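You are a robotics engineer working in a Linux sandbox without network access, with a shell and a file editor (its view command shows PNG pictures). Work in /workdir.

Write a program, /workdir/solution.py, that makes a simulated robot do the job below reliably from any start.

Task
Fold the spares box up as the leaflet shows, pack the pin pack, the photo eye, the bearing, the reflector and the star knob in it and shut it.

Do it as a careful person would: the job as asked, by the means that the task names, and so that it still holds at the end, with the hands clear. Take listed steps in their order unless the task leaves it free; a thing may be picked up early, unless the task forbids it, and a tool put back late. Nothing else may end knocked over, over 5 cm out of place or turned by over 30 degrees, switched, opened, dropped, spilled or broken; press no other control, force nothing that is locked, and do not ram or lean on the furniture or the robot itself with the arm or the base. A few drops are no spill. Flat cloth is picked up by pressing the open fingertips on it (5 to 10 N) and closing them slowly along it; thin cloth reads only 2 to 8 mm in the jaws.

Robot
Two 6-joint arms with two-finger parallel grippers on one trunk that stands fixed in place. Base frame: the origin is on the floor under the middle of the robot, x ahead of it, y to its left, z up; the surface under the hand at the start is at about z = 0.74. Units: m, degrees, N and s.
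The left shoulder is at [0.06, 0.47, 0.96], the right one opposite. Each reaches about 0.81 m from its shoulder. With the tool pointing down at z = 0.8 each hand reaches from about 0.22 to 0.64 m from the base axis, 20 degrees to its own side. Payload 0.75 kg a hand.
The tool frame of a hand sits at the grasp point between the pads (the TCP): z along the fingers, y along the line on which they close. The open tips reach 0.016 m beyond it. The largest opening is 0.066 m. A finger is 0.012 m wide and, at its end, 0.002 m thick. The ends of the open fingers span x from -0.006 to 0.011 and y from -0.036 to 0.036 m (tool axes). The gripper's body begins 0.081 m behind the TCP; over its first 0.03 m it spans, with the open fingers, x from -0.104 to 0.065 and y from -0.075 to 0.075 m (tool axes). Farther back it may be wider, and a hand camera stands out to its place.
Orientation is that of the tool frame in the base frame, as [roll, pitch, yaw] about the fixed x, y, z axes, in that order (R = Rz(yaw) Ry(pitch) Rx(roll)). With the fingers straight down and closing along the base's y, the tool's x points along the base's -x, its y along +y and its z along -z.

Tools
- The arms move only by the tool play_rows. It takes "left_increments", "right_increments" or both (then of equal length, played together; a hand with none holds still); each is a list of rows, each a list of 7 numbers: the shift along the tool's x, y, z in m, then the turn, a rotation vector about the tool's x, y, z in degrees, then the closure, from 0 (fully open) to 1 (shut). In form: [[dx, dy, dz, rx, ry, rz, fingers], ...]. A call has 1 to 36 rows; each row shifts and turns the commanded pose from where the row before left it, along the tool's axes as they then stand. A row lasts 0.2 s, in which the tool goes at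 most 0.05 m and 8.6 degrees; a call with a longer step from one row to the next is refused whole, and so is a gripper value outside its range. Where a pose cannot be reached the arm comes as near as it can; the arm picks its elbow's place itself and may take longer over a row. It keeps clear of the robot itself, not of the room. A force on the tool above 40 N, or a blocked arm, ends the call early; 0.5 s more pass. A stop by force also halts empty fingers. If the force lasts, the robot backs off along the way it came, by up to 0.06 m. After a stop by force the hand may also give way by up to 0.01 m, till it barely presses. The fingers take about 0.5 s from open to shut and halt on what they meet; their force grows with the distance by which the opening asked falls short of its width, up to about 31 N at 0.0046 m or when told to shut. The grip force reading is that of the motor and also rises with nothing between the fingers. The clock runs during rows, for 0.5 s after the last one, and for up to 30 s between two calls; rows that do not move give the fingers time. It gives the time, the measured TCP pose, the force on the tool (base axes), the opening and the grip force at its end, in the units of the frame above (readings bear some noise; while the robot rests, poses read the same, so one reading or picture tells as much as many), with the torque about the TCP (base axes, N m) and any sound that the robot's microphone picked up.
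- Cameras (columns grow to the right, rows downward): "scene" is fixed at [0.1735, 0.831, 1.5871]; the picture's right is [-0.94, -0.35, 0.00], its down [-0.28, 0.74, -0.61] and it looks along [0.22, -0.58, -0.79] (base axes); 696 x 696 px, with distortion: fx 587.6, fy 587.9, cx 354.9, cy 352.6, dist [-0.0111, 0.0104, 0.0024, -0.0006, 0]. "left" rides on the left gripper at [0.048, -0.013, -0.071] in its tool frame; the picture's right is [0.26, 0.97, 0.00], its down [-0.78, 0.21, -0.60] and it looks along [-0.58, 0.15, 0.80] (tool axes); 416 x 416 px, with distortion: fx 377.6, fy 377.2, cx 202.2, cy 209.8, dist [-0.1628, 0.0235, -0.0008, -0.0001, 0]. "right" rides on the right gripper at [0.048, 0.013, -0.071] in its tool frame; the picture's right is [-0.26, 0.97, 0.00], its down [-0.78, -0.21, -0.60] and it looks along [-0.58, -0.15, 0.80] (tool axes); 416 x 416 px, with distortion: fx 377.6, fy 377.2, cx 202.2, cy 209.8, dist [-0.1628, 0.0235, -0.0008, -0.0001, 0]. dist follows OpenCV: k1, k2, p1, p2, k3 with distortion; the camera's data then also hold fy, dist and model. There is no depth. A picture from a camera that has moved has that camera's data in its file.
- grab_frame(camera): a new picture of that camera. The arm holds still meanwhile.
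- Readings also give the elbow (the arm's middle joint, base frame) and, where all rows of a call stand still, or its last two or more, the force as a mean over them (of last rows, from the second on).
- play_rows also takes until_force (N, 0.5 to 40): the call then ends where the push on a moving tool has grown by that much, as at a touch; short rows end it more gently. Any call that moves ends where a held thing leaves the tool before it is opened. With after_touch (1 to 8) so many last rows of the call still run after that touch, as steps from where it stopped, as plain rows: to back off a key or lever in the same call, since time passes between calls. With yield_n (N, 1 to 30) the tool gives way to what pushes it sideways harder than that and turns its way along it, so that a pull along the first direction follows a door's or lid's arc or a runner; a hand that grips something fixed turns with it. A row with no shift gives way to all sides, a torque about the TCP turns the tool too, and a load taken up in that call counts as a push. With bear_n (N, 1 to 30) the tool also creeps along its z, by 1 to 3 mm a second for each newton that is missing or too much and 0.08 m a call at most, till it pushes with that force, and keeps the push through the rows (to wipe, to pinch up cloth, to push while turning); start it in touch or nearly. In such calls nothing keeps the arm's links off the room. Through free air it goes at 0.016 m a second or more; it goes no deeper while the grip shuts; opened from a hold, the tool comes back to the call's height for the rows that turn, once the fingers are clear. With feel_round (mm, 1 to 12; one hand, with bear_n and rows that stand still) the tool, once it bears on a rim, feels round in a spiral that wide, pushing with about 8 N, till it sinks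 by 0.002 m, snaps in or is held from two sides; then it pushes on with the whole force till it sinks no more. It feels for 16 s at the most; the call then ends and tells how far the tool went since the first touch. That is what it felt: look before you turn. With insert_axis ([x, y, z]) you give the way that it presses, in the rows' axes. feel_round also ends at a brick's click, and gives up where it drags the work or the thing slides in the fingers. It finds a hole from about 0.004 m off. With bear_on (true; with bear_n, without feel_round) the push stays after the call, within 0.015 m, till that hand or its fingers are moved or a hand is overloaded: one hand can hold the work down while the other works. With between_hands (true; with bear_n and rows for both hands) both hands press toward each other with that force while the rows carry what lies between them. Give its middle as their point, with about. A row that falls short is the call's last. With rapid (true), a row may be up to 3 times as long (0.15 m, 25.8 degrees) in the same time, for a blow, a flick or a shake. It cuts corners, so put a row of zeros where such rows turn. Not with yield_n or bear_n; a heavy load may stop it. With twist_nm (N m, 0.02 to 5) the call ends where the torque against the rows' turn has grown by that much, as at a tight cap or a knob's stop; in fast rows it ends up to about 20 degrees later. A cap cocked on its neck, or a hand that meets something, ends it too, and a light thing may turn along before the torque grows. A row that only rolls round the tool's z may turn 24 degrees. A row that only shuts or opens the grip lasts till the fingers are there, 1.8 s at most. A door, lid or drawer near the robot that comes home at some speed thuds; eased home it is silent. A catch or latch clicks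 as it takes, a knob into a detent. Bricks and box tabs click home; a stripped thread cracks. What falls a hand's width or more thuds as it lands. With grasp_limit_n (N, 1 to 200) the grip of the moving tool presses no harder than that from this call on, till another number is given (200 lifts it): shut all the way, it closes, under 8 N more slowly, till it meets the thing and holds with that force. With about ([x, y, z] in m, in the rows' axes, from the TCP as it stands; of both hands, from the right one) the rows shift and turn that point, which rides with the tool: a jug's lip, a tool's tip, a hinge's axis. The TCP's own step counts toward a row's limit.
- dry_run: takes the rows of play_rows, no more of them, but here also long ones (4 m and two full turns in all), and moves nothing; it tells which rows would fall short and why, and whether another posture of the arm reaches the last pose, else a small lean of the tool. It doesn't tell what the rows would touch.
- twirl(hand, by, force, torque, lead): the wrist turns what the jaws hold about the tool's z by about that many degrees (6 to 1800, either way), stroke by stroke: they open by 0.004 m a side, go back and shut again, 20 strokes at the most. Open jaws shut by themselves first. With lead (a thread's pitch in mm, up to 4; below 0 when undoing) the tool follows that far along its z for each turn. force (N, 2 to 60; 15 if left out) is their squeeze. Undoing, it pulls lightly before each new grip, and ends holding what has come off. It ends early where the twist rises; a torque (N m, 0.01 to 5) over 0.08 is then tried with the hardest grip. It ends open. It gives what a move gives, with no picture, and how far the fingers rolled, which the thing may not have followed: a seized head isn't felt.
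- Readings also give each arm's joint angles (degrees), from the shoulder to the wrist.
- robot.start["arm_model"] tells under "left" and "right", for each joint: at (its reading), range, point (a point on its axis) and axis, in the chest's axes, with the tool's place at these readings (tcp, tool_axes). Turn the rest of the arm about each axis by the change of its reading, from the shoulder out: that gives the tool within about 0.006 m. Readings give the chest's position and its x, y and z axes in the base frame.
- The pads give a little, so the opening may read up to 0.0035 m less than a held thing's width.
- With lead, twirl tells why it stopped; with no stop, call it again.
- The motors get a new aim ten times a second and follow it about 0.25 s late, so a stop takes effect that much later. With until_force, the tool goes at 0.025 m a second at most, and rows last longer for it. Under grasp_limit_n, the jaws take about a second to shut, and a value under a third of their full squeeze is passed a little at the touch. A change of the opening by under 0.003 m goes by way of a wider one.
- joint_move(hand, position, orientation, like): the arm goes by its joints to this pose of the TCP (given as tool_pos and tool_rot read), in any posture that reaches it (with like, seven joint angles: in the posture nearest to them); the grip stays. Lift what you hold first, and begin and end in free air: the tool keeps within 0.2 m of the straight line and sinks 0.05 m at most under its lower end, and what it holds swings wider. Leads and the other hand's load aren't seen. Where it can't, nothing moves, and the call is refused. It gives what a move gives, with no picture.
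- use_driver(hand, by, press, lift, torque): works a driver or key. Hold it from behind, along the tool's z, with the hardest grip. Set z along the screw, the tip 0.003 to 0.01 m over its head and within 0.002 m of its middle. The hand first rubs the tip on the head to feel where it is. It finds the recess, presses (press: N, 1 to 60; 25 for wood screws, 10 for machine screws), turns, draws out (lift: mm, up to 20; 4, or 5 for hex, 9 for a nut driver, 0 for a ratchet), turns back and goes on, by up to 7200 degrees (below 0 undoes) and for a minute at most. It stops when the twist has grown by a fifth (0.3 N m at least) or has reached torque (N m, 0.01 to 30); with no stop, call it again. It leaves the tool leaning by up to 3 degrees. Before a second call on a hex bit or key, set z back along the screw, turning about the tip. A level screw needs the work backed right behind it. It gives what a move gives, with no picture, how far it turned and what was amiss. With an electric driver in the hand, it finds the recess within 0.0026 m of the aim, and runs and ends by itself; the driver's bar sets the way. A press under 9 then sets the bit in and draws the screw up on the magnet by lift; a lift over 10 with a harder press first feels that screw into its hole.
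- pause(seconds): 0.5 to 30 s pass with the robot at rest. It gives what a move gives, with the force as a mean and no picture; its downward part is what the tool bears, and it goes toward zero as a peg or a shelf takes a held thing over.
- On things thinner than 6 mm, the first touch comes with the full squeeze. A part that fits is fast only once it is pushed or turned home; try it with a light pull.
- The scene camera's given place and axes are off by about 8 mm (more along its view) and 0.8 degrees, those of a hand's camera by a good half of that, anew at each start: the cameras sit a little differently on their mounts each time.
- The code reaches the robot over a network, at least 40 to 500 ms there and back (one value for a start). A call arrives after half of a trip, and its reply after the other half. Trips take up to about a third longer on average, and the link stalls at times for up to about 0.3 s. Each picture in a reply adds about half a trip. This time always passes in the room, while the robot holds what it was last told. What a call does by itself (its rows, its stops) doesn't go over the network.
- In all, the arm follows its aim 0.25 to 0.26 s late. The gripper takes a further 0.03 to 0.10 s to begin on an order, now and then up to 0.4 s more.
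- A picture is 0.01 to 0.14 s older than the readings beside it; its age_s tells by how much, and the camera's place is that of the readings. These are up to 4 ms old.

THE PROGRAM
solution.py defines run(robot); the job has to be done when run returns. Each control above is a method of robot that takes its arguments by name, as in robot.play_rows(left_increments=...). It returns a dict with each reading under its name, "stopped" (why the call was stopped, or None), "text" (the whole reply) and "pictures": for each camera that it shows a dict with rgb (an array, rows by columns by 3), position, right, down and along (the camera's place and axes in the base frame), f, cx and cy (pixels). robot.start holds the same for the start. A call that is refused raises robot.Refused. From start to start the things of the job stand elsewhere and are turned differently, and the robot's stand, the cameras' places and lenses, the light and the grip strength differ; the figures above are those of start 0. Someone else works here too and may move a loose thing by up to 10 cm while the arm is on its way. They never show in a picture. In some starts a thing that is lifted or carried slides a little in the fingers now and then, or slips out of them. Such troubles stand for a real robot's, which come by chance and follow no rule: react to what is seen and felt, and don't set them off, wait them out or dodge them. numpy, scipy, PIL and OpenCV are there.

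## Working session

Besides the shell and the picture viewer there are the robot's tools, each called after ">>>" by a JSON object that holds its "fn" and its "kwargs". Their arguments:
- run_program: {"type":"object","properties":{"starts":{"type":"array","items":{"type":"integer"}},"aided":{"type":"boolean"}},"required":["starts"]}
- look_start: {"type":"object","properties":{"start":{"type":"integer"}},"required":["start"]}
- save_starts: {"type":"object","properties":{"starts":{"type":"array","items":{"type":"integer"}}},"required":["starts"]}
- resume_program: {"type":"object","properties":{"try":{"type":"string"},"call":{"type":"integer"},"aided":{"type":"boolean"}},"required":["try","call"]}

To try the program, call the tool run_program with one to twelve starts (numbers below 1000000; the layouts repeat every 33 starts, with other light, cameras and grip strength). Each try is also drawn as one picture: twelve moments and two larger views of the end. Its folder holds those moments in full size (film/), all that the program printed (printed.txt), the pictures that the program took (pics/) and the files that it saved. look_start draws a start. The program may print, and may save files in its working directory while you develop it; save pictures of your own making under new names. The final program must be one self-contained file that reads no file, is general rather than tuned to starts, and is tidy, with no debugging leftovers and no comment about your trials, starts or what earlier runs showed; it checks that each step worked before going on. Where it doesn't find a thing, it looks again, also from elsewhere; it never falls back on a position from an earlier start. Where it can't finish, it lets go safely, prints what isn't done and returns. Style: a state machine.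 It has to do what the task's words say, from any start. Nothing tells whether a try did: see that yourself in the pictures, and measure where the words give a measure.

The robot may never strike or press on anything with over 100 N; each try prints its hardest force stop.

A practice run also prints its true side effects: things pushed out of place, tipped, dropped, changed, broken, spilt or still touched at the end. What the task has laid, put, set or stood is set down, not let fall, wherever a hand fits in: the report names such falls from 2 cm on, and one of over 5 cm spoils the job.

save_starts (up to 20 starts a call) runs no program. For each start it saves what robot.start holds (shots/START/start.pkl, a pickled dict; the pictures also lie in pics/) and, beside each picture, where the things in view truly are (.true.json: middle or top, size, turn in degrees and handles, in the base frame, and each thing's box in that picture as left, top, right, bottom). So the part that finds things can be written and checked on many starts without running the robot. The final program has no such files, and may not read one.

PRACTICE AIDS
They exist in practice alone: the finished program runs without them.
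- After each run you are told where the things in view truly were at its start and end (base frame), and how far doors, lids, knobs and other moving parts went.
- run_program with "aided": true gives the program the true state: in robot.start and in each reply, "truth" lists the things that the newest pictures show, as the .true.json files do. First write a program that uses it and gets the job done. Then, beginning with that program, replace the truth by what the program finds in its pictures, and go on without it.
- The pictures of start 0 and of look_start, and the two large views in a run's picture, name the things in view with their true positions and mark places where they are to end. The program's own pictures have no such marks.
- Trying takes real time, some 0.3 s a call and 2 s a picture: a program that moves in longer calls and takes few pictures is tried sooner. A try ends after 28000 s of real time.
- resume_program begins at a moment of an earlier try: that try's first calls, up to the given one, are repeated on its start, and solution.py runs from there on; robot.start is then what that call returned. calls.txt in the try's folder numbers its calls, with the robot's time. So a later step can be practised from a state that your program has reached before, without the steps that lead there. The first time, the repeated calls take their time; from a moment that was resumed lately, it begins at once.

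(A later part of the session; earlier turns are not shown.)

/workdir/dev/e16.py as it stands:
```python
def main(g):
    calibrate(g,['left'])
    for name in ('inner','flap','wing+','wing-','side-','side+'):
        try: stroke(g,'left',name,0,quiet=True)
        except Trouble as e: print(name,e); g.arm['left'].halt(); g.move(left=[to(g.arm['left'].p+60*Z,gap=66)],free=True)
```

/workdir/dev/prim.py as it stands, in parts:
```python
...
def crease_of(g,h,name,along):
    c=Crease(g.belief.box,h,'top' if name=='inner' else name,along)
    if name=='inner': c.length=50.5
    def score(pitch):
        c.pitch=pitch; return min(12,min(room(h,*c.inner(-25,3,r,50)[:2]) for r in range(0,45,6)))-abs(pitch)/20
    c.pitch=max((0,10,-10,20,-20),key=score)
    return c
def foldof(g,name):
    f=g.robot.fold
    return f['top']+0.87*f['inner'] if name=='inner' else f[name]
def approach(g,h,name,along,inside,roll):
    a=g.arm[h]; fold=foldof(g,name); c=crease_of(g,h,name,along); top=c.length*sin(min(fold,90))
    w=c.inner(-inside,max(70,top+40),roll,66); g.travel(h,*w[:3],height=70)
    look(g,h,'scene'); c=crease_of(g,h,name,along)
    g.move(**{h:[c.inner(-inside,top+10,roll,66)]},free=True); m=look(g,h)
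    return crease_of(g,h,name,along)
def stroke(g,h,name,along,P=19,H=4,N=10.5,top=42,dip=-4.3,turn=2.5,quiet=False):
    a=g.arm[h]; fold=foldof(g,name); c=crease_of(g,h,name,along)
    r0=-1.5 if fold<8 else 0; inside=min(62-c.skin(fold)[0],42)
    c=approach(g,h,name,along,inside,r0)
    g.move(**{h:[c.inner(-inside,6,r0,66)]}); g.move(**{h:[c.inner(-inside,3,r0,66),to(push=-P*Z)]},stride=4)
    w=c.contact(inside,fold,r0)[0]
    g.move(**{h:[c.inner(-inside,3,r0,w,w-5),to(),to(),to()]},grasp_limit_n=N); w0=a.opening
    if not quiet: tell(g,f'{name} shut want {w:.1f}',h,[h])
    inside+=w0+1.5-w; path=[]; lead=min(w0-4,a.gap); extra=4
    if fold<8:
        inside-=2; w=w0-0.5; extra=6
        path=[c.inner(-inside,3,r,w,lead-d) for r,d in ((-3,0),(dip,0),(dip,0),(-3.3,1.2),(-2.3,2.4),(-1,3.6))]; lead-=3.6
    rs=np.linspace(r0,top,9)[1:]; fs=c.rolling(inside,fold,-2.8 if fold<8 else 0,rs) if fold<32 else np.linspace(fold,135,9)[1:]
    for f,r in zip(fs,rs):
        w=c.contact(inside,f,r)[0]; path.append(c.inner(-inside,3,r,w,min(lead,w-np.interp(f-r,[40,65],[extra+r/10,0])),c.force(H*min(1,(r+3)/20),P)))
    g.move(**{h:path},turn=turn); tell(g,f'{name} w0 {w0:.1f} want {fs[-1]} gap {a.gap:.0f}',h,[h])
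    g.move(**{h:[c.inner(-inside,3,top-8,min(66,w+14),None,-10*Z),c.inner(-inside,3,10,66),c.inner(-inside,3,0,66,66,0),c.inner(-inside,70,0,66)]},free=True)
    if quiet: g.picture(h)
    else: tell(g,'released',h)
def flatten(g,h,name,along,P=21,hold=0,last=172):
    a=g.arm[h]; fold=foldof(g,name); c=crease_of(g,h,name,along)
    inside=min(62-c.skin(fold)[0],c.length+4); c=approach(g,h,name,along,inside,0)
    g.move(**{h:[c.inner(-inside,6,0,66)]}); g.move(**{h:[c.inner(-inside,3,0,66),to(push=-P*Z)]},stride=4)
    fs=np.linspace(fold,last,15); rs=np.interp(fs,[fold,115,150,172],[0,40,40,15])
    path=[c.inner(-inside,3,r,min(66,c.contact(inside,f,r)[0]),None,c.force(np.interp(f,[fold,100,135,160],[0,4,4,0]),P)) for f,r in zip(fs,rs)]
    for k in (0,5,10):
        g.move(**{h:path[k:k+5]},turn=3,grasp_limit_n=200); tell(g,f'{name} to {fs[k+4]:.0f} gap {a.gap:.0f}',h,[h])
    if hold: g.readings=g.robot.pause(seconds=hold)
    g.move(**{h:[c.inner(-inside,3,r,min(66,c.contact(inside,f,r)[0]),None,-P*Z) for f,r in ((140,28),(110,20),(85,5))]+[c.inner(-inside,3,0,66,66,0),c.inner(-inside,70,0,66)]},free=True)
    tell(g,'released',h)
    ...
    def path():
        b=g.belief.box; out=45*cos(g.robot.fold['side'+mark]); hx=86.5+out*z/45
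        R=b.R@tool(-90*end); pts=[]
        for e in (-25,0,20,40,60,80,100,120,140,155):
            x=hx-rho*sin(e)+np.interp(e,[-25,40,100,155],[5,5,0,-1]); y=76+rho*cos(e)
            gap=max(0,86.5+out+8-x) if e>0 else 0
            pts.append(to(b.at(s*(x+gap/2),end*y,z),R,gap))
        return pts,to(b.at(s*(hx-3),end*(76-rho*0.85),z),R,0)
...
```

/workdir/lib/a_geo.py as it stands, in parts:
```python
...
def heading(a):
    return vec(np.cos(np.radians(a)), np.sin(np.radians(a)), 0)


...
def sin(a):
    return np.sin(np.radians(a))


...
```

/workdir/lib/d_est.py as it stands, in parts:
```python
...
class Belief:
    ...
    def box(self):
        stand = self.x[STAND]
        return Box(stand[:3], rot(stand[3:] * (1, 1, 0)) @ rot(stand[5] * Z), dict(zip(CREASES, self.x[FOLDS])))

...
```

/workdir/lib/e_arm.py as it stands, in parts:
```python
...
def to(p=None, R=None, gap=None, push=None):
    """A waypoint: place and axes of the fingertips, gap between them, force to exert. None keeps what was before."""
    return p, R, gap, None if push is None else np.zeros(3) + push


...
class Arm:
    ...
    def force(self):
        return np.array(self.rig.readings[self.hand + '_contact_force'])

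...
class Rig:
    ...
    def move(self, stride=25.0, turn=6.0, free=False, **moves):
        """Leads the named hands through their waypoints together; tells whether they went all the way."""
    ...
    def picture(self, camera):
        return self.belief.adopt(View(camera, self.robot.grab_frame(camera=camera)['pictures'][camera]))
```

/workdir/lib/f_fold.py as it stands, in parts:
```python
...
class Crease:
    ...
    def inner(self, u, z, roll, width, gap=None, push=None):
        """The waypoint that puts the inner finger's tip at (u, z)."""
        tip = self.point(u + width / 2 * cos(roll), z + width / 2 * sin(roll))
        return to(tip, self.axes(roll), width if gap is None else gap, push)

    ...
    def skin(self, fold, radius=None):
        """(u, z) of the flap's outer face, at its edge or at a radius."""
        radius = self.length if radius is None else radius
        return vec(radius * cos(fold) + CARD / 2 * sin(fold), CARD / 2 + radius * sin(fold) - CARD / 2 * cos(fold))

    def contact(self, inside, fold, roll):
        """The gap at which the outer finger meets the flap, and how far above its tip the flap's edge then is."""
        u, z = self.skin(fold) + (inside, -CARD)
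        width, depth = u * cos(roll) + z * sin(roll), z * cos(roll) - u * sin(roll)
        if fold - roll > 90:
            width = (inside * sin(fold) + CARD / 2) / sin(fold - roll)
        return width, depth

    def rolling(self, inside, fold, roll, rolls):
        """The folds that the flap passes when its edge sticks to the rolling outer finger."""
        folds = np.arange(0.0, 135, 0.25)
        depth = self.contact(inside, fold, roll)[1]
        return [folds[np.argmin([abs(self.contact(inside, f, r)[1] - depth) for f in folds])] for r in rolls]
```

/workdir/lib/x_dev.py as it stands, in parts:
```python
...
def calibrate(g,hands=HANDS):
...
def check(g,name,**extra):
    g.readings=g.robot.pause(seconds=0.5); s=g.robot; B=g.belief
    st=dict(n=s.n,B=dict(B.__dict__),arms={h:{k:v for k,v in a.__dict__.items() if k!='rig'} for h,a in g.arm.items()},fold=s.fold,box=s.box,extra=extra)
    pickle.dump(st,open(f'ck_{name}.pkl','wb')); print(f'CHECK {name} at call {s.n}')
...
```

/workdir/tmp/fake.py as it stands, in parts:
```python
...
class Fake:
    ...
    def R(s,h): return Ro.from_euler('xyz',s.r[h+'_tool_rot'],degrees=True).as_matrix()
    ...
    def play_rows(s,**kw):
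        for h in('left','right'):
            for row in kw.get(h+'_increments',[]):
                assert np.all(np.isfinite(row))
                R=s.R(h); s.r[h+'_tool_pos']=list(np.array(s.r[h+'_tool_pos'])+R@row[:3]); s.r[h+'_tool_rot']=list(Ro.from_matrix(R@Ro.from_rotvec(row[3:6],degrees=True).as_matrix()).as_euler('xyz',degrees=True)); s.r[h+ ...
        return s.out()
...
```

```bash
cd /workdir; for r in 028 030 032; do echo == $r; grep -hE "^#" runs/${r}_start24/printed.txt | sed -E 's/\[[0-9]+, [0-9]+, [0-9]+\] //' | cut -c1-170 | head -42; done
```

```text
== 028
#18 side+ shut want 62.1: y3 t0  | l p[102.9   1.    2.4] o55.8 f9 F[ 8 -2 12]
#20 want 28.25 gap 51: y3 t0 side+=26.7 | l p[99.4  1.  13.2] o53.0 f6 F[10 -3 14]
#22 want 55.5 gap 48: y3 t0 side+=8.0 | l p[90.4  0.7 19.1] o45.6 f0 F[-3  6 26]
#24 released: y3 t0 side+=8.0
#33 side+ shut want 62.0: y3 t0 side+=8.5 | l p[99.2 -0.6  3.7] o59.8 f9 F[ 9 -4 13]
#35 want 36.5 gap 55: y4 t0 side+=35.3 | l p[94.2  0.2 14.2] o55.8 f1 F[10 -4 13]
#37 want 64.0 gap 50: y4 t0 side+=13.4 | l p[86.  -0.5 21.3] o51.2 f0 F[-4  5 26]
#39 released: y4 t0 side+=13.4
#48 side+ shut want 62.0: y4 t0 side+=14.2 | l p[99.3 -0.3  3.9] o59.2 f9 F[ 6 -2 12]
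#50 want 42.0 gap 53: y4 t0 side+=14.4 | l p[91.  -0.1 14. ] o55.9 f0 F[ 5 -1 16]
#52 want 69.75 gap 48: y4 t0 side+=14.4 | l p[84.1 -0.2 21. ] o50.7 f0 F[-6  6 32]
#54 released: y4 t0 side+=14.4
#63 side+ shut want 62.0: y4 t0 side+=14.8 | l p[98.2 -1.3  4. ] o60.2 f8 F[ 8 -4 13]
#65 want 43.75 gap 54: y4 t0 side+=15.8 | l p[92.3 -0.3 13.9] o52.5 f0 F[ 8 -2 17]
#67 want 72.0 gap 48: y5 t0 side+=15.8 | l p[84.5 -0.3 20. ] o46.2 f0 F[-3  4 27]
#69 released: y5 t0 side+=15.8
#78 side+ shut want 62.0: y5 t0 side+=16.5 | l p[98.1 -0.5  3.6] o58.7 f10 F[ 8 -3 14]
#80 want 44.5 gap 53: y5 t0 side+=36.4 | l p[93.7 -0.1 14. ] o54.1 f6 F[ 6  0 14]
#82 want 72.25 gap 47: y5 t0 side+=20.9 | l p[86.9 -0.6 21. ] o48.8 f0 F[ 1  6 22]
#84 released: y5 t0 side+=20.9
#93 side+ to 72 gap 46: y5 t0 side+=42.2 | l p[89.1  1.4 12.2] o47.1 f3 F[10 -3 13]
#95 side+ to 135 gap 15: y5 t0 side+=67.2 | l p[80.3  1.3 21.8] o33.0 f33 F[-2  8 36]
#97 flat: y4 t0 side+=31.6 | l p[75.7  0.9 12.8] o23.0 f26 F[ 8 -2 31]
#99 released: y3 t0 side+=32.3
#110 side- shut want 62.1: y3 t0 side+=32.2 | l p[-101.5   -0.4    2. ] o62.1 f8 F[-5  2 26]
#112 want 31.5 gap 57: y3 t0 side-=30.9 side+=32.2 | l p[-98.4  -0.7  13.8] o59.7 f6 F[-13   6  27]
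#114 want 61.75 gap 52: y3 t0 side-=61.6 side+=32.2 | l p[-89.7  -0.5  22.7] o53.6 f8 F[-12   4  26]
#116 released: y3 t0 side-=27.1 side+=31.9
#125 side- shut want 62.0: y3 t0 side-=27.8 side+=31.9 | l p[-95.6   1.4   3.4] o60.2 f9 F[-6  4 23]
#127 want 59.0 gap 51: y3 t0 side-=60.4 side+=31.9 | l p[-90.1   1.3  12.9] o53.0 f4 F[-11   5  26]
#129 want 90.75 gap 41: y3 t0 side-=94.5 side+=31.9 | l p[-80.2   0.9  17.9] o41.0 f0 F[-13   4  26]
#131 released: y3 t0 side-=46.3 side+=31.7
#140 side- shut want 62.0: y3 t0 side-=53.1 side+=31.7 | l p[-86.   -0.2   3.5] o53.4 f2 F[-2  3 18]
#142 want 84.25 gap 38: y3 t0 side-=92.6 side+=31.7 | l p[-77.1  -0.4  10.2] o37.7 f0 F[-6  4 19]
#144 want 134.0 gap 14: y3 t0 side-=140.4 back ear-=-11.0 front ear-=-11.1 side+=31.7 | l p[-66.8  -0.5   9.8] o16.2 f8 F[-8  3 24]
#146 released: y3 t0 side-=72.2 side+=31.6
#155 side- to 100 gap 48: y3 t0 side-=96.7 side+=31.6 | l p[-65.9  -0.4  11.6] o46.1 f0 F[-12   5  24]
#157 side- to 135 gap 31: y3 t0 side-=130.9 side+=31.6 | l p[-55.8  -0.9  14.3] o28.7 f0 F[-14   5  26]
#159 flat: y3 t0 side-=92.8 back ear-=-1.3 front ear-=-1.3 side+=31.4 | l p[-49.9   1.2   3.6] o32.6 f4 F[-4  0 29]
#161 released: y5 t0 side-=74.5 back ear-=-1.3 front ear-=-1.3 side+=31.4
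== 030
#95 flap shut want 62.1: y-1 t0 side+=80.7 | l p[  1.6 285.4   2.4] o55.4 f5 F[ 0  5 22]
#97 want 33.75 gap 48: y-1 t0 flap=32.8 side+=80.7 | l p[  0.9 281.2  12.3] o51.2 f9 F[-1  7 22]
#99 want 66.0 gap 39: y-1 t0 flap=64.3 side+=80.7 | l p[  0.9 273.9  19.2] o44.7 f9 F[-4  9 24]
#101 released: y-1 t0 flap=29.2 side+=80.7
#110 flap shut want 62.0: y-1 t0 flap=29.3 back ear+=-7.9 side+=80.7 | l p[  1.  274.9   3.4] o58.3 f10 F[ 4  1 25]
#112 want 67.75 gap 46: y-1 t0 flap=69.5 back ear+=-7.9 side+=80.7 | l p[  0.7 268.3  12.5] o48.6 f0 F[-6  3 25]
#114 want 110.0 gap 34: y-1 t0 flap=110.6 back ear+=-7.9 side+=80.7 | l p[  0.3 259.1  14.6] o30.9 f0 F[-4  4 29]
#116 released: y-1 t0 flap=59.8 back ear+=-7.9 side+=80.7
#125 flap to 92 gap 53: y-1 t0 flap=81.5 back ear+=-7.9 side+=80.7 | l p[ -0.6 256.8  14.4] o55.6 f0 F[-7  6 28]
#127 flap to 132 gap 32: y-1 t0 flap=130.3 back ear+=-7.9 side+=80.7 | l p[ -0.6 243.7  13.6] o30.3 f0 F[-6  7 30]
#129 flap to 172 gap 19: y-1 t0 flap=167.6 back ear+=-7.8 side+=80.7 | l p[  0.1 241.1   5.9] o17.3 f0 F[ 1 -1 27]
#132 released: y-1 t0 flap=100.6 back ear+=-7.8 side+=80.7
#143 wing+ shut want 62.1: y-1 t0 back ear+=-7.8 flap=100.6 side+=80.6 | l p[ 91.6 197.8   2.6] o55.1 f7 F[ 5 -1 21]
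#145 want 34.75 gap 48: y-1 t0 wing+=32.5 back ear+=-7.8 flap=100.6 side+=80.6 | l p[ 89.2 198.   12.9] o52.4 f9 F[ 8 -1 26]
== 032
#142 wing+ shut want 62.1: y-1 t0 back ear+=-7.8 flap=100.6 side+=80.7 | l p[ 87.9 199.3   2.8] o58.8 f10 F[ 4  0 24]
#144 want 36.25 gap 51: y-1 t0 wing+=8.3 back ear+=-7.8 flap=100.6 side+=80.6 | l p[ 82.3 199.3  12.8] o50.0 f0 F[-3 -1 27]
#146 want 70.5 gap 40: y-1 t0 wing+=8.3 back ear+=-7.8 flap=100.6 side+=80.6 | l p[ 74.  199.3  17.5] o38.8 f0 F[-5  1 28]
#148 released: y-1 t0 wing+=8.3 back ear+=-7.8 flap=100.6 side+=80.6
#157 wing+ shut want 62.0: y-1 t0 wing+=8.6 back ear+=-7.8 flap=100.6 side+=80.6 | l p[ 87.  200.2   3.7] o56.4 f13 F[-2  0 23]
#159 want 41.5 gap 48: y-1 t0 wing+=42.0 back ear+=-7.8 flap=100.6 side+=80.6 | l p[ 83.4 200.   13.5] o52.7 f7 F[-2 -3 33]
#161 want 73.5 gap 38: y-1 t0 wing+=66.7 back ear+=-7.8 flap=100.6 side+=80.6 | l p[ 80.3 199.7  18.4] o39.3 f7 F[ 8  3 18]
#163 released: y-1 t0 wing+=31.4 back ear+=-7.8 flap=100.6 side+=80.5
#172 wing+ shut want 62.0: y-1 t0 wing+=31.4 back ear+=-7.8 flap=100.5 side+=80.5 | l p[ 81.4 200.    3.1] o57.6 f10 F[ 1  0 23]
#174 want 72.0 gap 45: y-1 t0 wing+=73.5 back ear+=-7.8 flap=100.5 side+=80.5 | l p[ 73.8 198.9  12.2] o46.7 f6 F[-4 -1 28]
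#176 want 121.0 gap 28: y-1 t0 wing+=118.5 flap=100.5 back ear+=-7.8 side+=80.5 | l p[ 63.2 199.3  12.3] o25.7 f0 F[-6  3 29]
#178 released: y-1 t0 wing+=64.3 back ear+=-7.8 flap=100.5 side+=80.5
#187 wing+ to 95 gap 50: y-1 t0 wing+=88.6 flap=100.5 back ear+=-7.8 side+=80.5 | l p[ 63.  197.8  13.4] o49.0 f0 F[-2 -2 24]
#189 wing+ to 134 gap 31: y-1 t0 wing+=124.3 flap=100.5 back ear+=-7.8 side+=80.5 | l p[ 51.5 198.3  13.1] o31.8 f0 F[-5  0 33]
#191 wing+ to 172 gap 18: y-1 t0 wing+=164.7 flap=100.5 back ear+=-7.8 side+=80.5 | l p[ 52.4 197.2   6.4] o17.3 f0 F[-1  0 20]
#194 released: y0 t0 wing+=98.6 back ear+=-7.8 flap=100.5 side+=80.4
#203 wing- shut want 62.0: y0 t0 wing-=1.1 flap=100.5 wing+=98.6 back ear+=-7.8 side+=80.4 | l p[-88.5 198.8   3.8] o60.7 f9 F[-5  0 23]
#205 want 38.0 gap 52: y0 t0 flap=100.5 wing+=98.6 back ear+=-7.8 side+=80.4 | l p[-82.3 198.3  12.8] o50.3 f0 F[-9  0 20]
#207 want 73.5 gap 41: y0 t0 flap=100.5 wing+=98.6 back ear+=-7.8 side+=80.4 | l p[-73.5 198.   17. ] o38.4 f0 F[-11   0  17]
#209 released: y0 t0 flap=100.5 wing+=98.5 back ear+=-7.8 side+=80.3
#218 wing- shut want 62.0: y0 t0 flap=100.5 wing+=98.5 back ear+=-7.8 side+=80.3 | l p[-88.4 199.5   3. ] o61.4 f10 F[-3  0 28]
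#220 want 38.25 gap 53: y0 t0 wing-=1.4 flap=100.5 wing+=98.5 back ear+=-7.8 side+=80.3 | l p[-82.2 199.   12.3] o51.7 f0 F[-9  0 21]
#222 want 74.0 gap 41: y0 t0 wing-=1.4 flap=100.5 wing+=98.5 back ear+=-7.8 side+=80.3 | l p[-72.9 198.5  16.1] o38.8 f0 F[-10   1  18]
#224 released: y-1 t0 wing-=1.4 flap=100.5 wing+=98.5 back ear+=-7.7 side+=80.3
#233 wing- shut want 62.0: y-1 t0 wing-=1.4 flap=100.5 wing+=98.5 back ear+=-7.7 side+=80.3 | l p[-88.4 200.3   2.5] o62.2 f10 F[-5  1 22]
#235 want 39.25 gap 53: y-1 t0 wing-=39.1 flap=100.5 wing+=98.5 back ear+=-7.7 side+=80.3 | l p[-84.5 199.8  13.2] o58.3 f9 F[-14   2  22]
#237 want 75.75 gap 41: y-1 t0 wing-=76.4 flap=100.5 wing+=98.5 back ear+=-7.7 side+=80.3 | l p[-75.  199.7  19.3] o47.9 f8 F[-14   2  25]
#239 released: y-1 t0 wing-=35.7 flap=100.5 wing+=98.5 back ear+=-7.7 side+=80.2
#248 wing- shut want 62.0: y0 t0 wing-=36.3 flap=100.5 wing+=98.5 back ear+=-7.7 side+=80.2 | l p[-81.7 199.9   3. ] o58.8 f9 F[-2  1 22]
#250 want 85.35 gap 44: y0 t0 wing-=84.2 flap=100.5 wing+=98.5 back ear+=-7.7 side+=80.2 | l p[-72.3 199.9  10.5] o43.5 f0 F[-11   1  20]
#252 want 135.0 gap 23: y0 t0 wing-=134.7 flap=100.5 wing+=98.5 back ear+=-7.7 side+=80.2 | l p[-60.2 199.7   9.3] o21.1 f0 F[-8  0 21]
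#254 released: y0 t0 wing-=71.0 flap=100.5 wing+=98.5 back ear+=-7.7 side+=80.2
#263 wing- to 100 gap 47: y0 t0 wing-=88.6 flap=100.5 wing+=98.5 back ear+=-7.7 side+=80.2 | l p[-68.2 199.8  13.8] o49.5 f0 F[-15   2  27]
#265 wing- to 136 gap 30: y0 t0 wing-=130.5 flap=100.5 wing+=98.5 back ear+=-7.7 side+=80.2 | l p[-57.4 199.3  11.6] o27.4 f0 F[-13   1  25]
#267 wing- to 172 gap 18: y0 t0 wing-=163.4 flap=100.5 wing+=98.5 back ear+=-7.7 side+=80.2 | l p[-55.3 199.7   5.1] o17.9 f0 F[ 0 -1 26]
#270 released: y0 t0 wing-=98.0 flap=100.4 wing+=98.5 back ear+=-7.7 side+=80.1
#279 side- shut want 62.1: y-1 t0 side+=80.1 wing-=98.0 | l p[-100.9    0.3    1. ] o63.1 f10 F[-1  1 16]
#281 want 31.5 gap 56: y-1 t0 side+=80.1 wing-=98.0 | l p[-95.8   0.7  10.9] o54.4 f0 F[-8  4 16]
#283 want 61.25 gap 47: y-1 t0 side+=80.1 back ear+=-7.7 | l p[-88.9   0.5  18.2] o49.5 f0 F[-11   4  18]
#285 released: y-1 t0 side+=80.0 wing-=98.0
#294 side- shut want 62.1: y-1 t0 side+=80.0 wing-=98.0 | l p[-100.8   -0.1    1.2] o63.1 f9 F[ 0  0 15]
#296 want 31.5 gap 56: y-1 t0 side+=80.0 wing-=98.0 | l p[-96.8   0.1  11.7] o57.3 f0 F[-8  3 17]
```

```bash
cd /workdir; python - <<'E'
s=open('dev/prim.py').read()
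a=s.index('def stroke('); b=s.index('def flatten(')
s=s[:a]+'''def stroke(g,h,name,along,P=22,H=3,N=17,top=42,level=-2.5,bite=(3,8,10,13),turn=2.5):
    a=g.arm[h]; fold=foldof(g,name); c=crease_of(g,h,name,along)
    r0=level if fold<6 else 0; inside=min(63-c.skin(fold)[0],42)
    c=approach(g,h,name,along,inside,r0)
    g.move(**{h:[c.inner(-inside,6,r0,66)]}); g.move(**{h:[c.inner(-inside,3,r0,66),to(push=-P*Z)]},stride=4)
    w=c.contact(inside,fold,r0)[0]
    g.move(**{h:[c.inner(-inside,3,r0,w,w-bite[0]),to(),to(),to()]},grasp_limit_n=N); log=f'{name} {fold:.0f} w{w:.0f} o{a.opening:.1f} f{a.squeeze:.0f} Fz{a.force[2]:.0f}'
    rs=np.r_[r0+np.arange(1,5),6,10,np.linspace(10,top,7)[1:]]; fs=c.rolling(inside,fold,-2.8 if fold<6 else 0,rs) if fold<32 else np.interp(rs,[0,top],[fold,135]); path=[]
    for f,r in zip(fs,rs):
        w=c.contact(inside,f,r)[0]; path.append(c.inner(-inside,3,r,w,w-np.interp(r,[r0,r0+3.5,10,42],bite)*np.interp(f-r,[40,65],[1,0]),c.force(H*min(1,(r+3)/20),P)))
    for part,f in ((path[:6],fs[5]),(path[6:],fs[-1])):
        g.move(**{h:part},turn=turn); g.robot.tag=name; g.picture(h); log+=f' | {foldof(g,name):.0f}/{f:.0f} g{a.gap:.0f} o{a.opening:.1f} f{a.squeeze:.0f}'
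    g.move(**{h:[c.inner(-inside,3,top-8,min(66,w+14),None,-10*Z),c.inner(-inside,3,10,66),c.inner(-inside,3,0,66,66,0),c.inner(-inside,70,0,66)]},free=True)
    g.picture(h); print(log,f'-> {foldof(g,name):.0f}',[round(c*1000) for c in g.robot.box['centre'][:2]])
'''+s[b:]
open('dev/prim.py','w').write(s)
E
sed -i 's/,quiet=True//' dev/e16.py; ./mk e16.py; python tmp/fake.py 5 | tail -8
```

```text
cal left [398.4 253.3 108.9] True (100, 0) [0. 0. 0. 0. 0. 0.] [0. 0. 0.]
inner 0 w63 o60.1 f0 Fz-0 | 0/16 g52 o52.4 f0 | 0/54 g45 o44.9 f0 -> 0 [390, 252]
flap 0 w63 o60.1 f0 Fz-0 | 0/22 g52 o51.9 f0 | 0/74 g38 o37.7 f0 -> 0 [390, 252]
wing+ 0 w63 o60.1 f0 Fz-0 | 0/22 g52 o51.9 f0 | 0/76 g37 o37.0 f0 -> 0 [390, 252]
wing- 0 w63 o60.1 f0 Fz-0 | 0/22 g52 o51.9 f0 | 0/76 g37 o37.0 f0 -> 0 [390, 252]
side- 0 w63 o60.1 f0 Fz-0 | 0/18 g52 o52.2 f0 | 0/61 g42 o42.4 f0 -> 0 [390, 252]
side+ 0 w63 o60.1 f0 Fz-0 | 0/18 g52 o52.2 f0 | 0/61 g42 o42.4 f0 -> 0 [390, 252]
rows 581
```

>>> {"fn": "run_program", "kwargs": {"starts": [5,31], "aided": true}}

```text
start 5: the program ran to its end; ended at 165 s after 94 calls; force stops 1, the hardest at 40 N; side effects: none; picture: runs/035_start5/film.png
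truly, at the start (base frame, m): spares box middle [0.39, 0.252, 0.741], turned -12.0 degrees; pin pack middle [0.293, -0.069, 0.751], turned 50.0 degrees; spares box inside top [0.39, 0.253, 0.743], turned -12.0 degrees; photo eye middle [0.428, 0.016, 0.75], turned 73.0 degrees; reflector middle [0.452, -0.184, 0.748], turned -18.0 degrees; star knob middle [0.42, -0.085, 0.752], turned 73.0 degrees; spares box front wall middle [0.368, 0.152, 0.741], turned to -0.0 degrees (shut 90.0, open 0.0); spares box wall top middle [0.363, 0.127, 0.741], turned to -0.0 degrees (shut 90.0, open 0.0); spares box inner wall middle [0.357, 0.102, 0.741], turned to 0.0 degrees (shut 90.0, open 0.0); spares box left front ear middle [0.261, 0.173, 0.741], turned to -0.0 degrees (shut 90.0, open 0.0); spares box right front ear middle [0.474, 0.127, 0.741], turned to -0.0 degrees (shut 90.0, open 0.0); spares box left side middle [0.283, 0.275, 0.741], turned to 0.0 degrees (shut 90.0, open 0.0); spares box right side middle [0.497, 0.228, 0.741], turned to 0.0 degrees (shut 90.0, open 0.0); spares box back wall middle [0.411, 0.351, 0.741], turned to -0.0 degrees (shut 90.0, open 0.0); spares box left back ear middle [0.305, 0.373, 0.741], turned to 0.0 degrees (shut 90.0, open 0.0); spares box right back ear middle [0.518, 0.327, 0.741], turned to 0.0 degrees (shut 90.0, open 0.0)
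truly, at the end (base frame, m): spares box middle [0.389, 0.257, 0.741], turned -11.0 degrees; pin pack middle [0.293, -0.069, 0.751], turned 50.0 degrees; spares box inside top [0.389, 0.259, 0.743], turned -11.0 degrees; photo eye middle [0.428, 0.016, 0.75], turned 73.0 degrees; bearing middle [0.51, 0.016, 0.748], turned -91.0 degrees; reflector middle [0.452, -0.184, 0.748], turned -18.0 degrees; star knob middle [0.42, -0.085, 0.752], turned 73.0 degrees; spares box right side middle [0.496, 0.235, 0.746], turned to 10.2 degrees (shut 90.0, open 0.0); spares box right back ear middle [0.515, 0.335, 0.746], turned to 0.3 degrees (shut 90.0, open 0.0); spares box right front ear middle [0.475, 0.133, 0.746], turned to 0.2 degrees (shut 90.0, open 0.0); spares box front wall middle [0.369, 0.157, 0.742], turned to 0.4 degrees (shut 90.0, open 0.0); spares box back wall middle [0.409, 0.357, 0.742], turned to 0.1 degrees (shut 90.0, open 0.0); spares box wall top middle [0.364, 0.132, 0.742], turned to 7.2 degrees (shut 90.0, open 0.0); spares box inner wall middle [0.359, 0.107, 0.746], turned to 1.0 degrees (shut 90.0, open 0.0); spares box right lid wing middle [0.526, 0.435, 0.744], turned to 7.9 degrees (shut 90.0, open 0.0); leaflet middle [0.728, 0.193, 0.873], turned -87.0 degrees
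truly, parts that move: spares box front wall turns from 90 (shut) to 0 (open) degrees: -0 at the start, -0.2 to 0.4 on the way, 0.4 at the end; spares box wall top turns from 90 (shut) to 0 (open) degrees: -0 at the start, -0 to 8.5 on the way, 7.2 at the end; spares box inner wall turns from 90 (shut) to 0 (open) degrees: 0 at the start, 0 to 7.7 on the way, 1 at the end; spares box left front ear turns from 90 (shut) to 0 (open) degrees: -0 at the start, -0 to 0.5 on the way, 0.3 at the end; spares box right front ear turns from 90 (shut) to 0 (open) degrees: -0 at the start, -0 to 0.3 on the way, 0.2 at the end; spares box left side turns from 90 (shut) to 0 (open) degrees: 0 at the start, 0 to 0.7 on the way, 0.7 at the end; spares box right side turns from 90 (shut) to 0 (open) degrees: 0 at the start, 0 to 16.4 on the way, 10.2 at the end; spares box back wall turns from 90 (shut) to 0 (open) degrees: -0 at the start, -1 to 0.1 on the way, 0.1 at the end
cal left [319.7 234.4 107.5] True (172, 13) [-0.   0.3 -0.  -1.1  0.5  0.2] [-4.5  1.5  1.1]
cal left [307.9 154.2 108.8] True (193, 34) [-0.3  0.4 -0.4 -0.6  1.2 -0.4] [-4.6  0.6  1.6]
cal left [398.4 253.3 108.9] True (205, 46) [-0.2  0.5 -0.4 -0.7  1.2  0. ] [-4.7  0.9  1.9]
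inner 0 w63 o62.1 f6 Fz22 | 15/16 g52 o55.2 f7 | 8/54 g45 o41.6 f0 -> 8 [390, 266]
flap 0 w63 o62.6 f6 Fz21 | 20/22 g52 o56.8 f13 | 8/74 g38 o38.2 f0 -> 8 [387, 257]
wing+ 1 w63 o62.1 f6 Fz21 | 21/23 g52 o56.6 f11 | 8/76 g37 o38.4 f0 -> 8 [380, 257]
wing- 1 w63 o62.6 f7 Fz22 | 0/23 g52 o50.6 f0 | 0/76 g37 o36.3 f0 -> 1 [386, 255]
  MSG#74 stopped in row 1 (left hand): the force on the tool passed its limit at 40 N (the readings are from after the stop); the commanded pose is now the measured one
side- 0 w63 o62.1 f6 Fz4 | 1/18 g52 o51.5 f0 | 1/61 g42 o40.9 f0 -> 1 [395, 254]
side+ 0 w63 o62.3 f5 Fz23 | 16/18 g52 o56.4 f11 | 10/61 g42 o41.9 f0 -> 10 [389, 257]

start 31: the program ran to its end; ended at 159 s after 94 calls; force stops 0; side effects: none; picture: runs/035_start31/film.png
truly, at the start (base frame, m): spares box middle [0.409, 0.27, 0.741], turned -12.0 degrees; pin pack middle [0.464, -0.107, 0.751], turned 67.0 degrees; spares box inside top [0.41, 0.272, 0.743], turned -12.0 degrees; photo eye middle [0.319, -0.023, 0.75], turned 149.0 degrees; bearing middle [0.56, -0.153, 0.748], turned -94.0 degrees; reflector middle [0.452, 0.03, 0.748], turned 21.0 degrees; star knob middle [0.312, 0.052, 0.752], turned 5.0 degrees; spares box left side middle [0.303, 0.294, 0.741], turned to 0.0 degrees (shut 90.0, open 0.0); spares box left front ear middle [0.281, 0.192, 0.741], turned to -0.0 degrees (shut 90.0, open 0.0); spares box front wall middle [0.387, 0.171, 0.741], turned to -0.0 degrees (shut 90.0, open 0.0); spares box wall top middle [0.382, 0.145, 0.741], turned to -0.0 degrees (shut 90.0, open 0.0); spares box inner wall middle [0.376, 0.12, 0.741], turned to 0.0 degrees (shut 90.0, open 0.0); spares box left back ear middle [0.325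, 0.392, 0.741], turned to 0.0 degrees (shut 90.0, open 0.0); spares box back wall middle [0.431, 0.369, 0.741], turned to -0.0 degrees (shut 90.0, open 0.0); spares box right side middle [0.516, 0.246, 0.741], turned to 0.0 degrees (shut 90.0, open 0.0); spares box right front ear middle [0.493, 0.145, 0.741], turned to -0.0 degrees (shut 90.0, open 0.0)
truly, at the end (base frame, m): spares box middle [0.408, 0.282, 0.741], turned -12.0 degrees; pin pack middle [0.464, -0.107, 0.751], turned 67.0 degrees; spares box inside top [0.408, 0.284, 0.743], turned -12.0 degrees; photo eye middle [0.319, -0.023, 0.75], turned 149.0 degrees; bearing middle [0.56, -0.153, 0.748], turned -94.0 degrees; reflector middle [0.452, 0.03, 0.748], turned 21.0 degrees; star knob middle [0.312, 0.052, 0.752], turned 5.0 degrees; spares box right side middle [0.514, 0.259, 0.746], turned to 10.9 degrees (shut 90.0, open 0.0); spares box right back ear middle [0.535, 0.358, 0.746], turned to 0.3 degrees (shut 90.0, open 0.0); spares box right front ear middle [0.492, 0.157, 0.746], turned to 0.3 degrees (shut 90.0, open 0.0); spares box back wall middle [0.43, 0.381, 0.742], turned to 0.0 degrees (shut 90.0, open 0.0); spares box front wall middle [0.386, 0.182, 0.742], turned to 0.7 degrees (shut 90.0, open 0.0); spares box wall top middle [0.381, 0.157, 0.742], turned to 0.9 degrees (shut 90.0, open 0.0); spares box inner wall middle [0.375, 0.132, 0.743], turned to 0.2 degrees (shut 90.0, open 0.0); spares box right lid wing middle [0.548, 0.457, 0.742], turned to 1.0 degrees (shut 90.0, open 0.0); spares box left side middle [0.301, 0.305, 0.742], turned to 0.5 degrees (shut 90.0, open 0.0)
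truly, parts that move: spares box left side turns from 90 (shut) to 0 (open) degrees: 0 at the start, 0 to 0.5 on the way, 0.5 at the end; spares box left front ear turns from 90 (shut) to 0 (open) degrees: -0 at the start, -0 to 1 on the way, 0.9 at the end; spares box front wall turns from 90 (shut) to 0 (open) degrees: -0 at the start, -0.1 to 1 on the way, 0.7 at the end; spares box wall top turns from 90 (shut) to 0 (open) degrees: -0 at the start, -0 to 1.3 on the way, 0.9 at the end; spares box inner wall turns from 90 (shut) to 0 (open) degrees: 0 at the start, 0 to 0.3 on the way, 0.2 at the end; spares box left back ear turns from 90 (shut) to 0 (open) degrees: 0 at the start, 0 to 0.5 on the way, 0.5 at the end; spares box back wall turns from 90 (shut) to 0 (open) degrees: -0 at the start, -0.1 to 0.1 on the way, 0 at the end; spares box right side turns from 90 (shut) to 0 (open) degrees: 0 at the start, 0 to 17.9 on the way, 10.9 at the end
cal left [336.2 248.7 107.8] True (207, 13) [-0.6 -0.2  0.   2.6 -0.6  1.1] [ 6.1 -2.  -3.4]
cal left [329.  168.8 109. ] True (219, 43) [-0.7 -0.2  0.1  2.7 -0.9  1.1] [ 6.5 -2.2 -3.4]
cal left [412.7 272.1 109.2] True (188, 63) [-0.7 -0.2  0.3  2.7 -1.2  1.1] [ 6.3 -2.4 -3.4]
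inner 0 w63 o61.6 f4 Fz19 | 2/16 g52 o51.6 f0 | 2/54 g45 o46.4 f0 -> 2 [408, 281]
flap 0 w63 o61.6 f5 Fz21 | 2/22 g52 o55.2 f0 | 2/74 g38 o40.0 f0 -> 2 [406, 281]
wing+ 0 w63 o62.8 f7 Fz22 | 1/22 g52 o51.6 f0 | 1/76 g37 o37.6 f0 -> 1 [404, 281]
wing- 0 w63 o59.6 f0 Fz25 | 0/22 g52 o51.2 f0 | 0/76 g37 o36.8 f0 -> 1 [408, 280]
side- 0 w63 o60.4 f1 Fz21 | 0/18 g52 o51.2 f0 | 0/61 g42 o42.0 f0 -> 0 [415, 279]
side+ 0 w63 o65.6 f16 Fz23 | 18/18 g52 o64.4 f16 | 11/61 g42 o40.4 f0 -> 11 [408, 282]
```

```bash
cd /workdir; cat > dev/e17.py <<'E'
def sweep(g,h,name,P=20):
    a=g.arm[h]; c=crease_of(g,h,name,0); inside=59-c.length; c=approach(g,h,name,0,inside,2)
    g.move(**{h:[c.inner(-inside,6,2,66)]}); g.move(**{h:[c.inner(-inside,3,2,66),to(push=-P*Z)]},stride=4)
    out=[]
    for r in list(range(2,-8,-1))+list(range(-6,3)):
        lift=max(0,66*sin(-r)-3)
        g.move(**{h:[c.inner(-inside,3+lift,r,66)]}); p,R=a.pose; u=heading(c.heading)
        out.append((r,np.degrees(np.arcsin(R[:,2]@u)),p[2],(p-c.origin)@u-(33-inside),np.array(g.readings[h+'_wrist_torque'])@heading(c.heading+90)*10,a.force[2]))
    print(name); print(np.array(out).T)
    g.move(**{h:[to(push=0),c.inner(-inside,70,0,66)]},free=True)
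def main(g):
    calibrate(g,['left']); check(g,'cal'); a=g.arm['left']
    def T(tag,rows):
        t=g.readings['time']; g.readings=g.robot.play_rows(left_increments=rows); print(tag,round(g.readings['time']-t,2),round(a.opening,1),end=' | ')
    T('still',[[0,0,0,0,0,0,0]]); T('to50',[[0,0,0,0,0,0,16/66]]); T('49',[[0,0,0,0,0,0,17/66]]); T('48 moving',[[0,0,.001,0,0,0,18/66]]); T('ramp',[[0,0,-.0002,0,0,0,(19+k)/66] for k in range(5)]); T('ramp still',[[0,0,0,0,0,0,(24+k)/66] for k in range(5)]); T('open',[[0,0,0,0,0,0,0]]); print()
    for name in ('side-','side+','flap'): sweep(g,'left',name)
E
./mk e17.py; python tmp/fake.py 5 | tail -8
```

```text
flap
[[  2.    1.    0.   -1.   -2.   -3.   -4.   -5.   -6.   -7.   -6.   -5.   -4.   -3.   -2.   -1.    0.    1.    2. ]
 [  1.2   0.2  -0.7  -1.7  -2.7  -3.7  -4.6  -5.6  -6.6  -7.5  -6.6  -5.6  -4.6  -3.7  -2.7  -1.7  -0.7   0.2   1.2]
 [ -8.6  -9.1  -9.6 -10.1 -10.7 -10.8 -10.2  -9.6  -9.   -8.4  -9.   -9.6 -10.2 -10.8 -10.7 -10.1  -9.6  -9.1  -8.6]
 [ -6.   -5.9  -5.9  -5.8  -5.8  -5.7  -5.6  -5.6  -5.5  -5.4  -5.5  -5.6  -5.6  -5.7  -5.8  -5.8  -5.9  -5.9  -6. ]
 [ -0.1  -0.1  -0.1  -0.1  -0.1  -0.1  -0.1  -0.1  -0.1  -0.1  -0.1  -0.1  -0.1  -0.1  -0.1  -0.1  -0.1  -0.1  -0.1]
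 [ -0.5  -0.5  -0.5  -0.5  -0.5  -0.5  -0.5  -0.5  -0.5  -0.5  -0.5  -0.5  -0.5  -0.5  -0.5  -0.5  -0.5  -0.5  -0.5]]
rows 298
```

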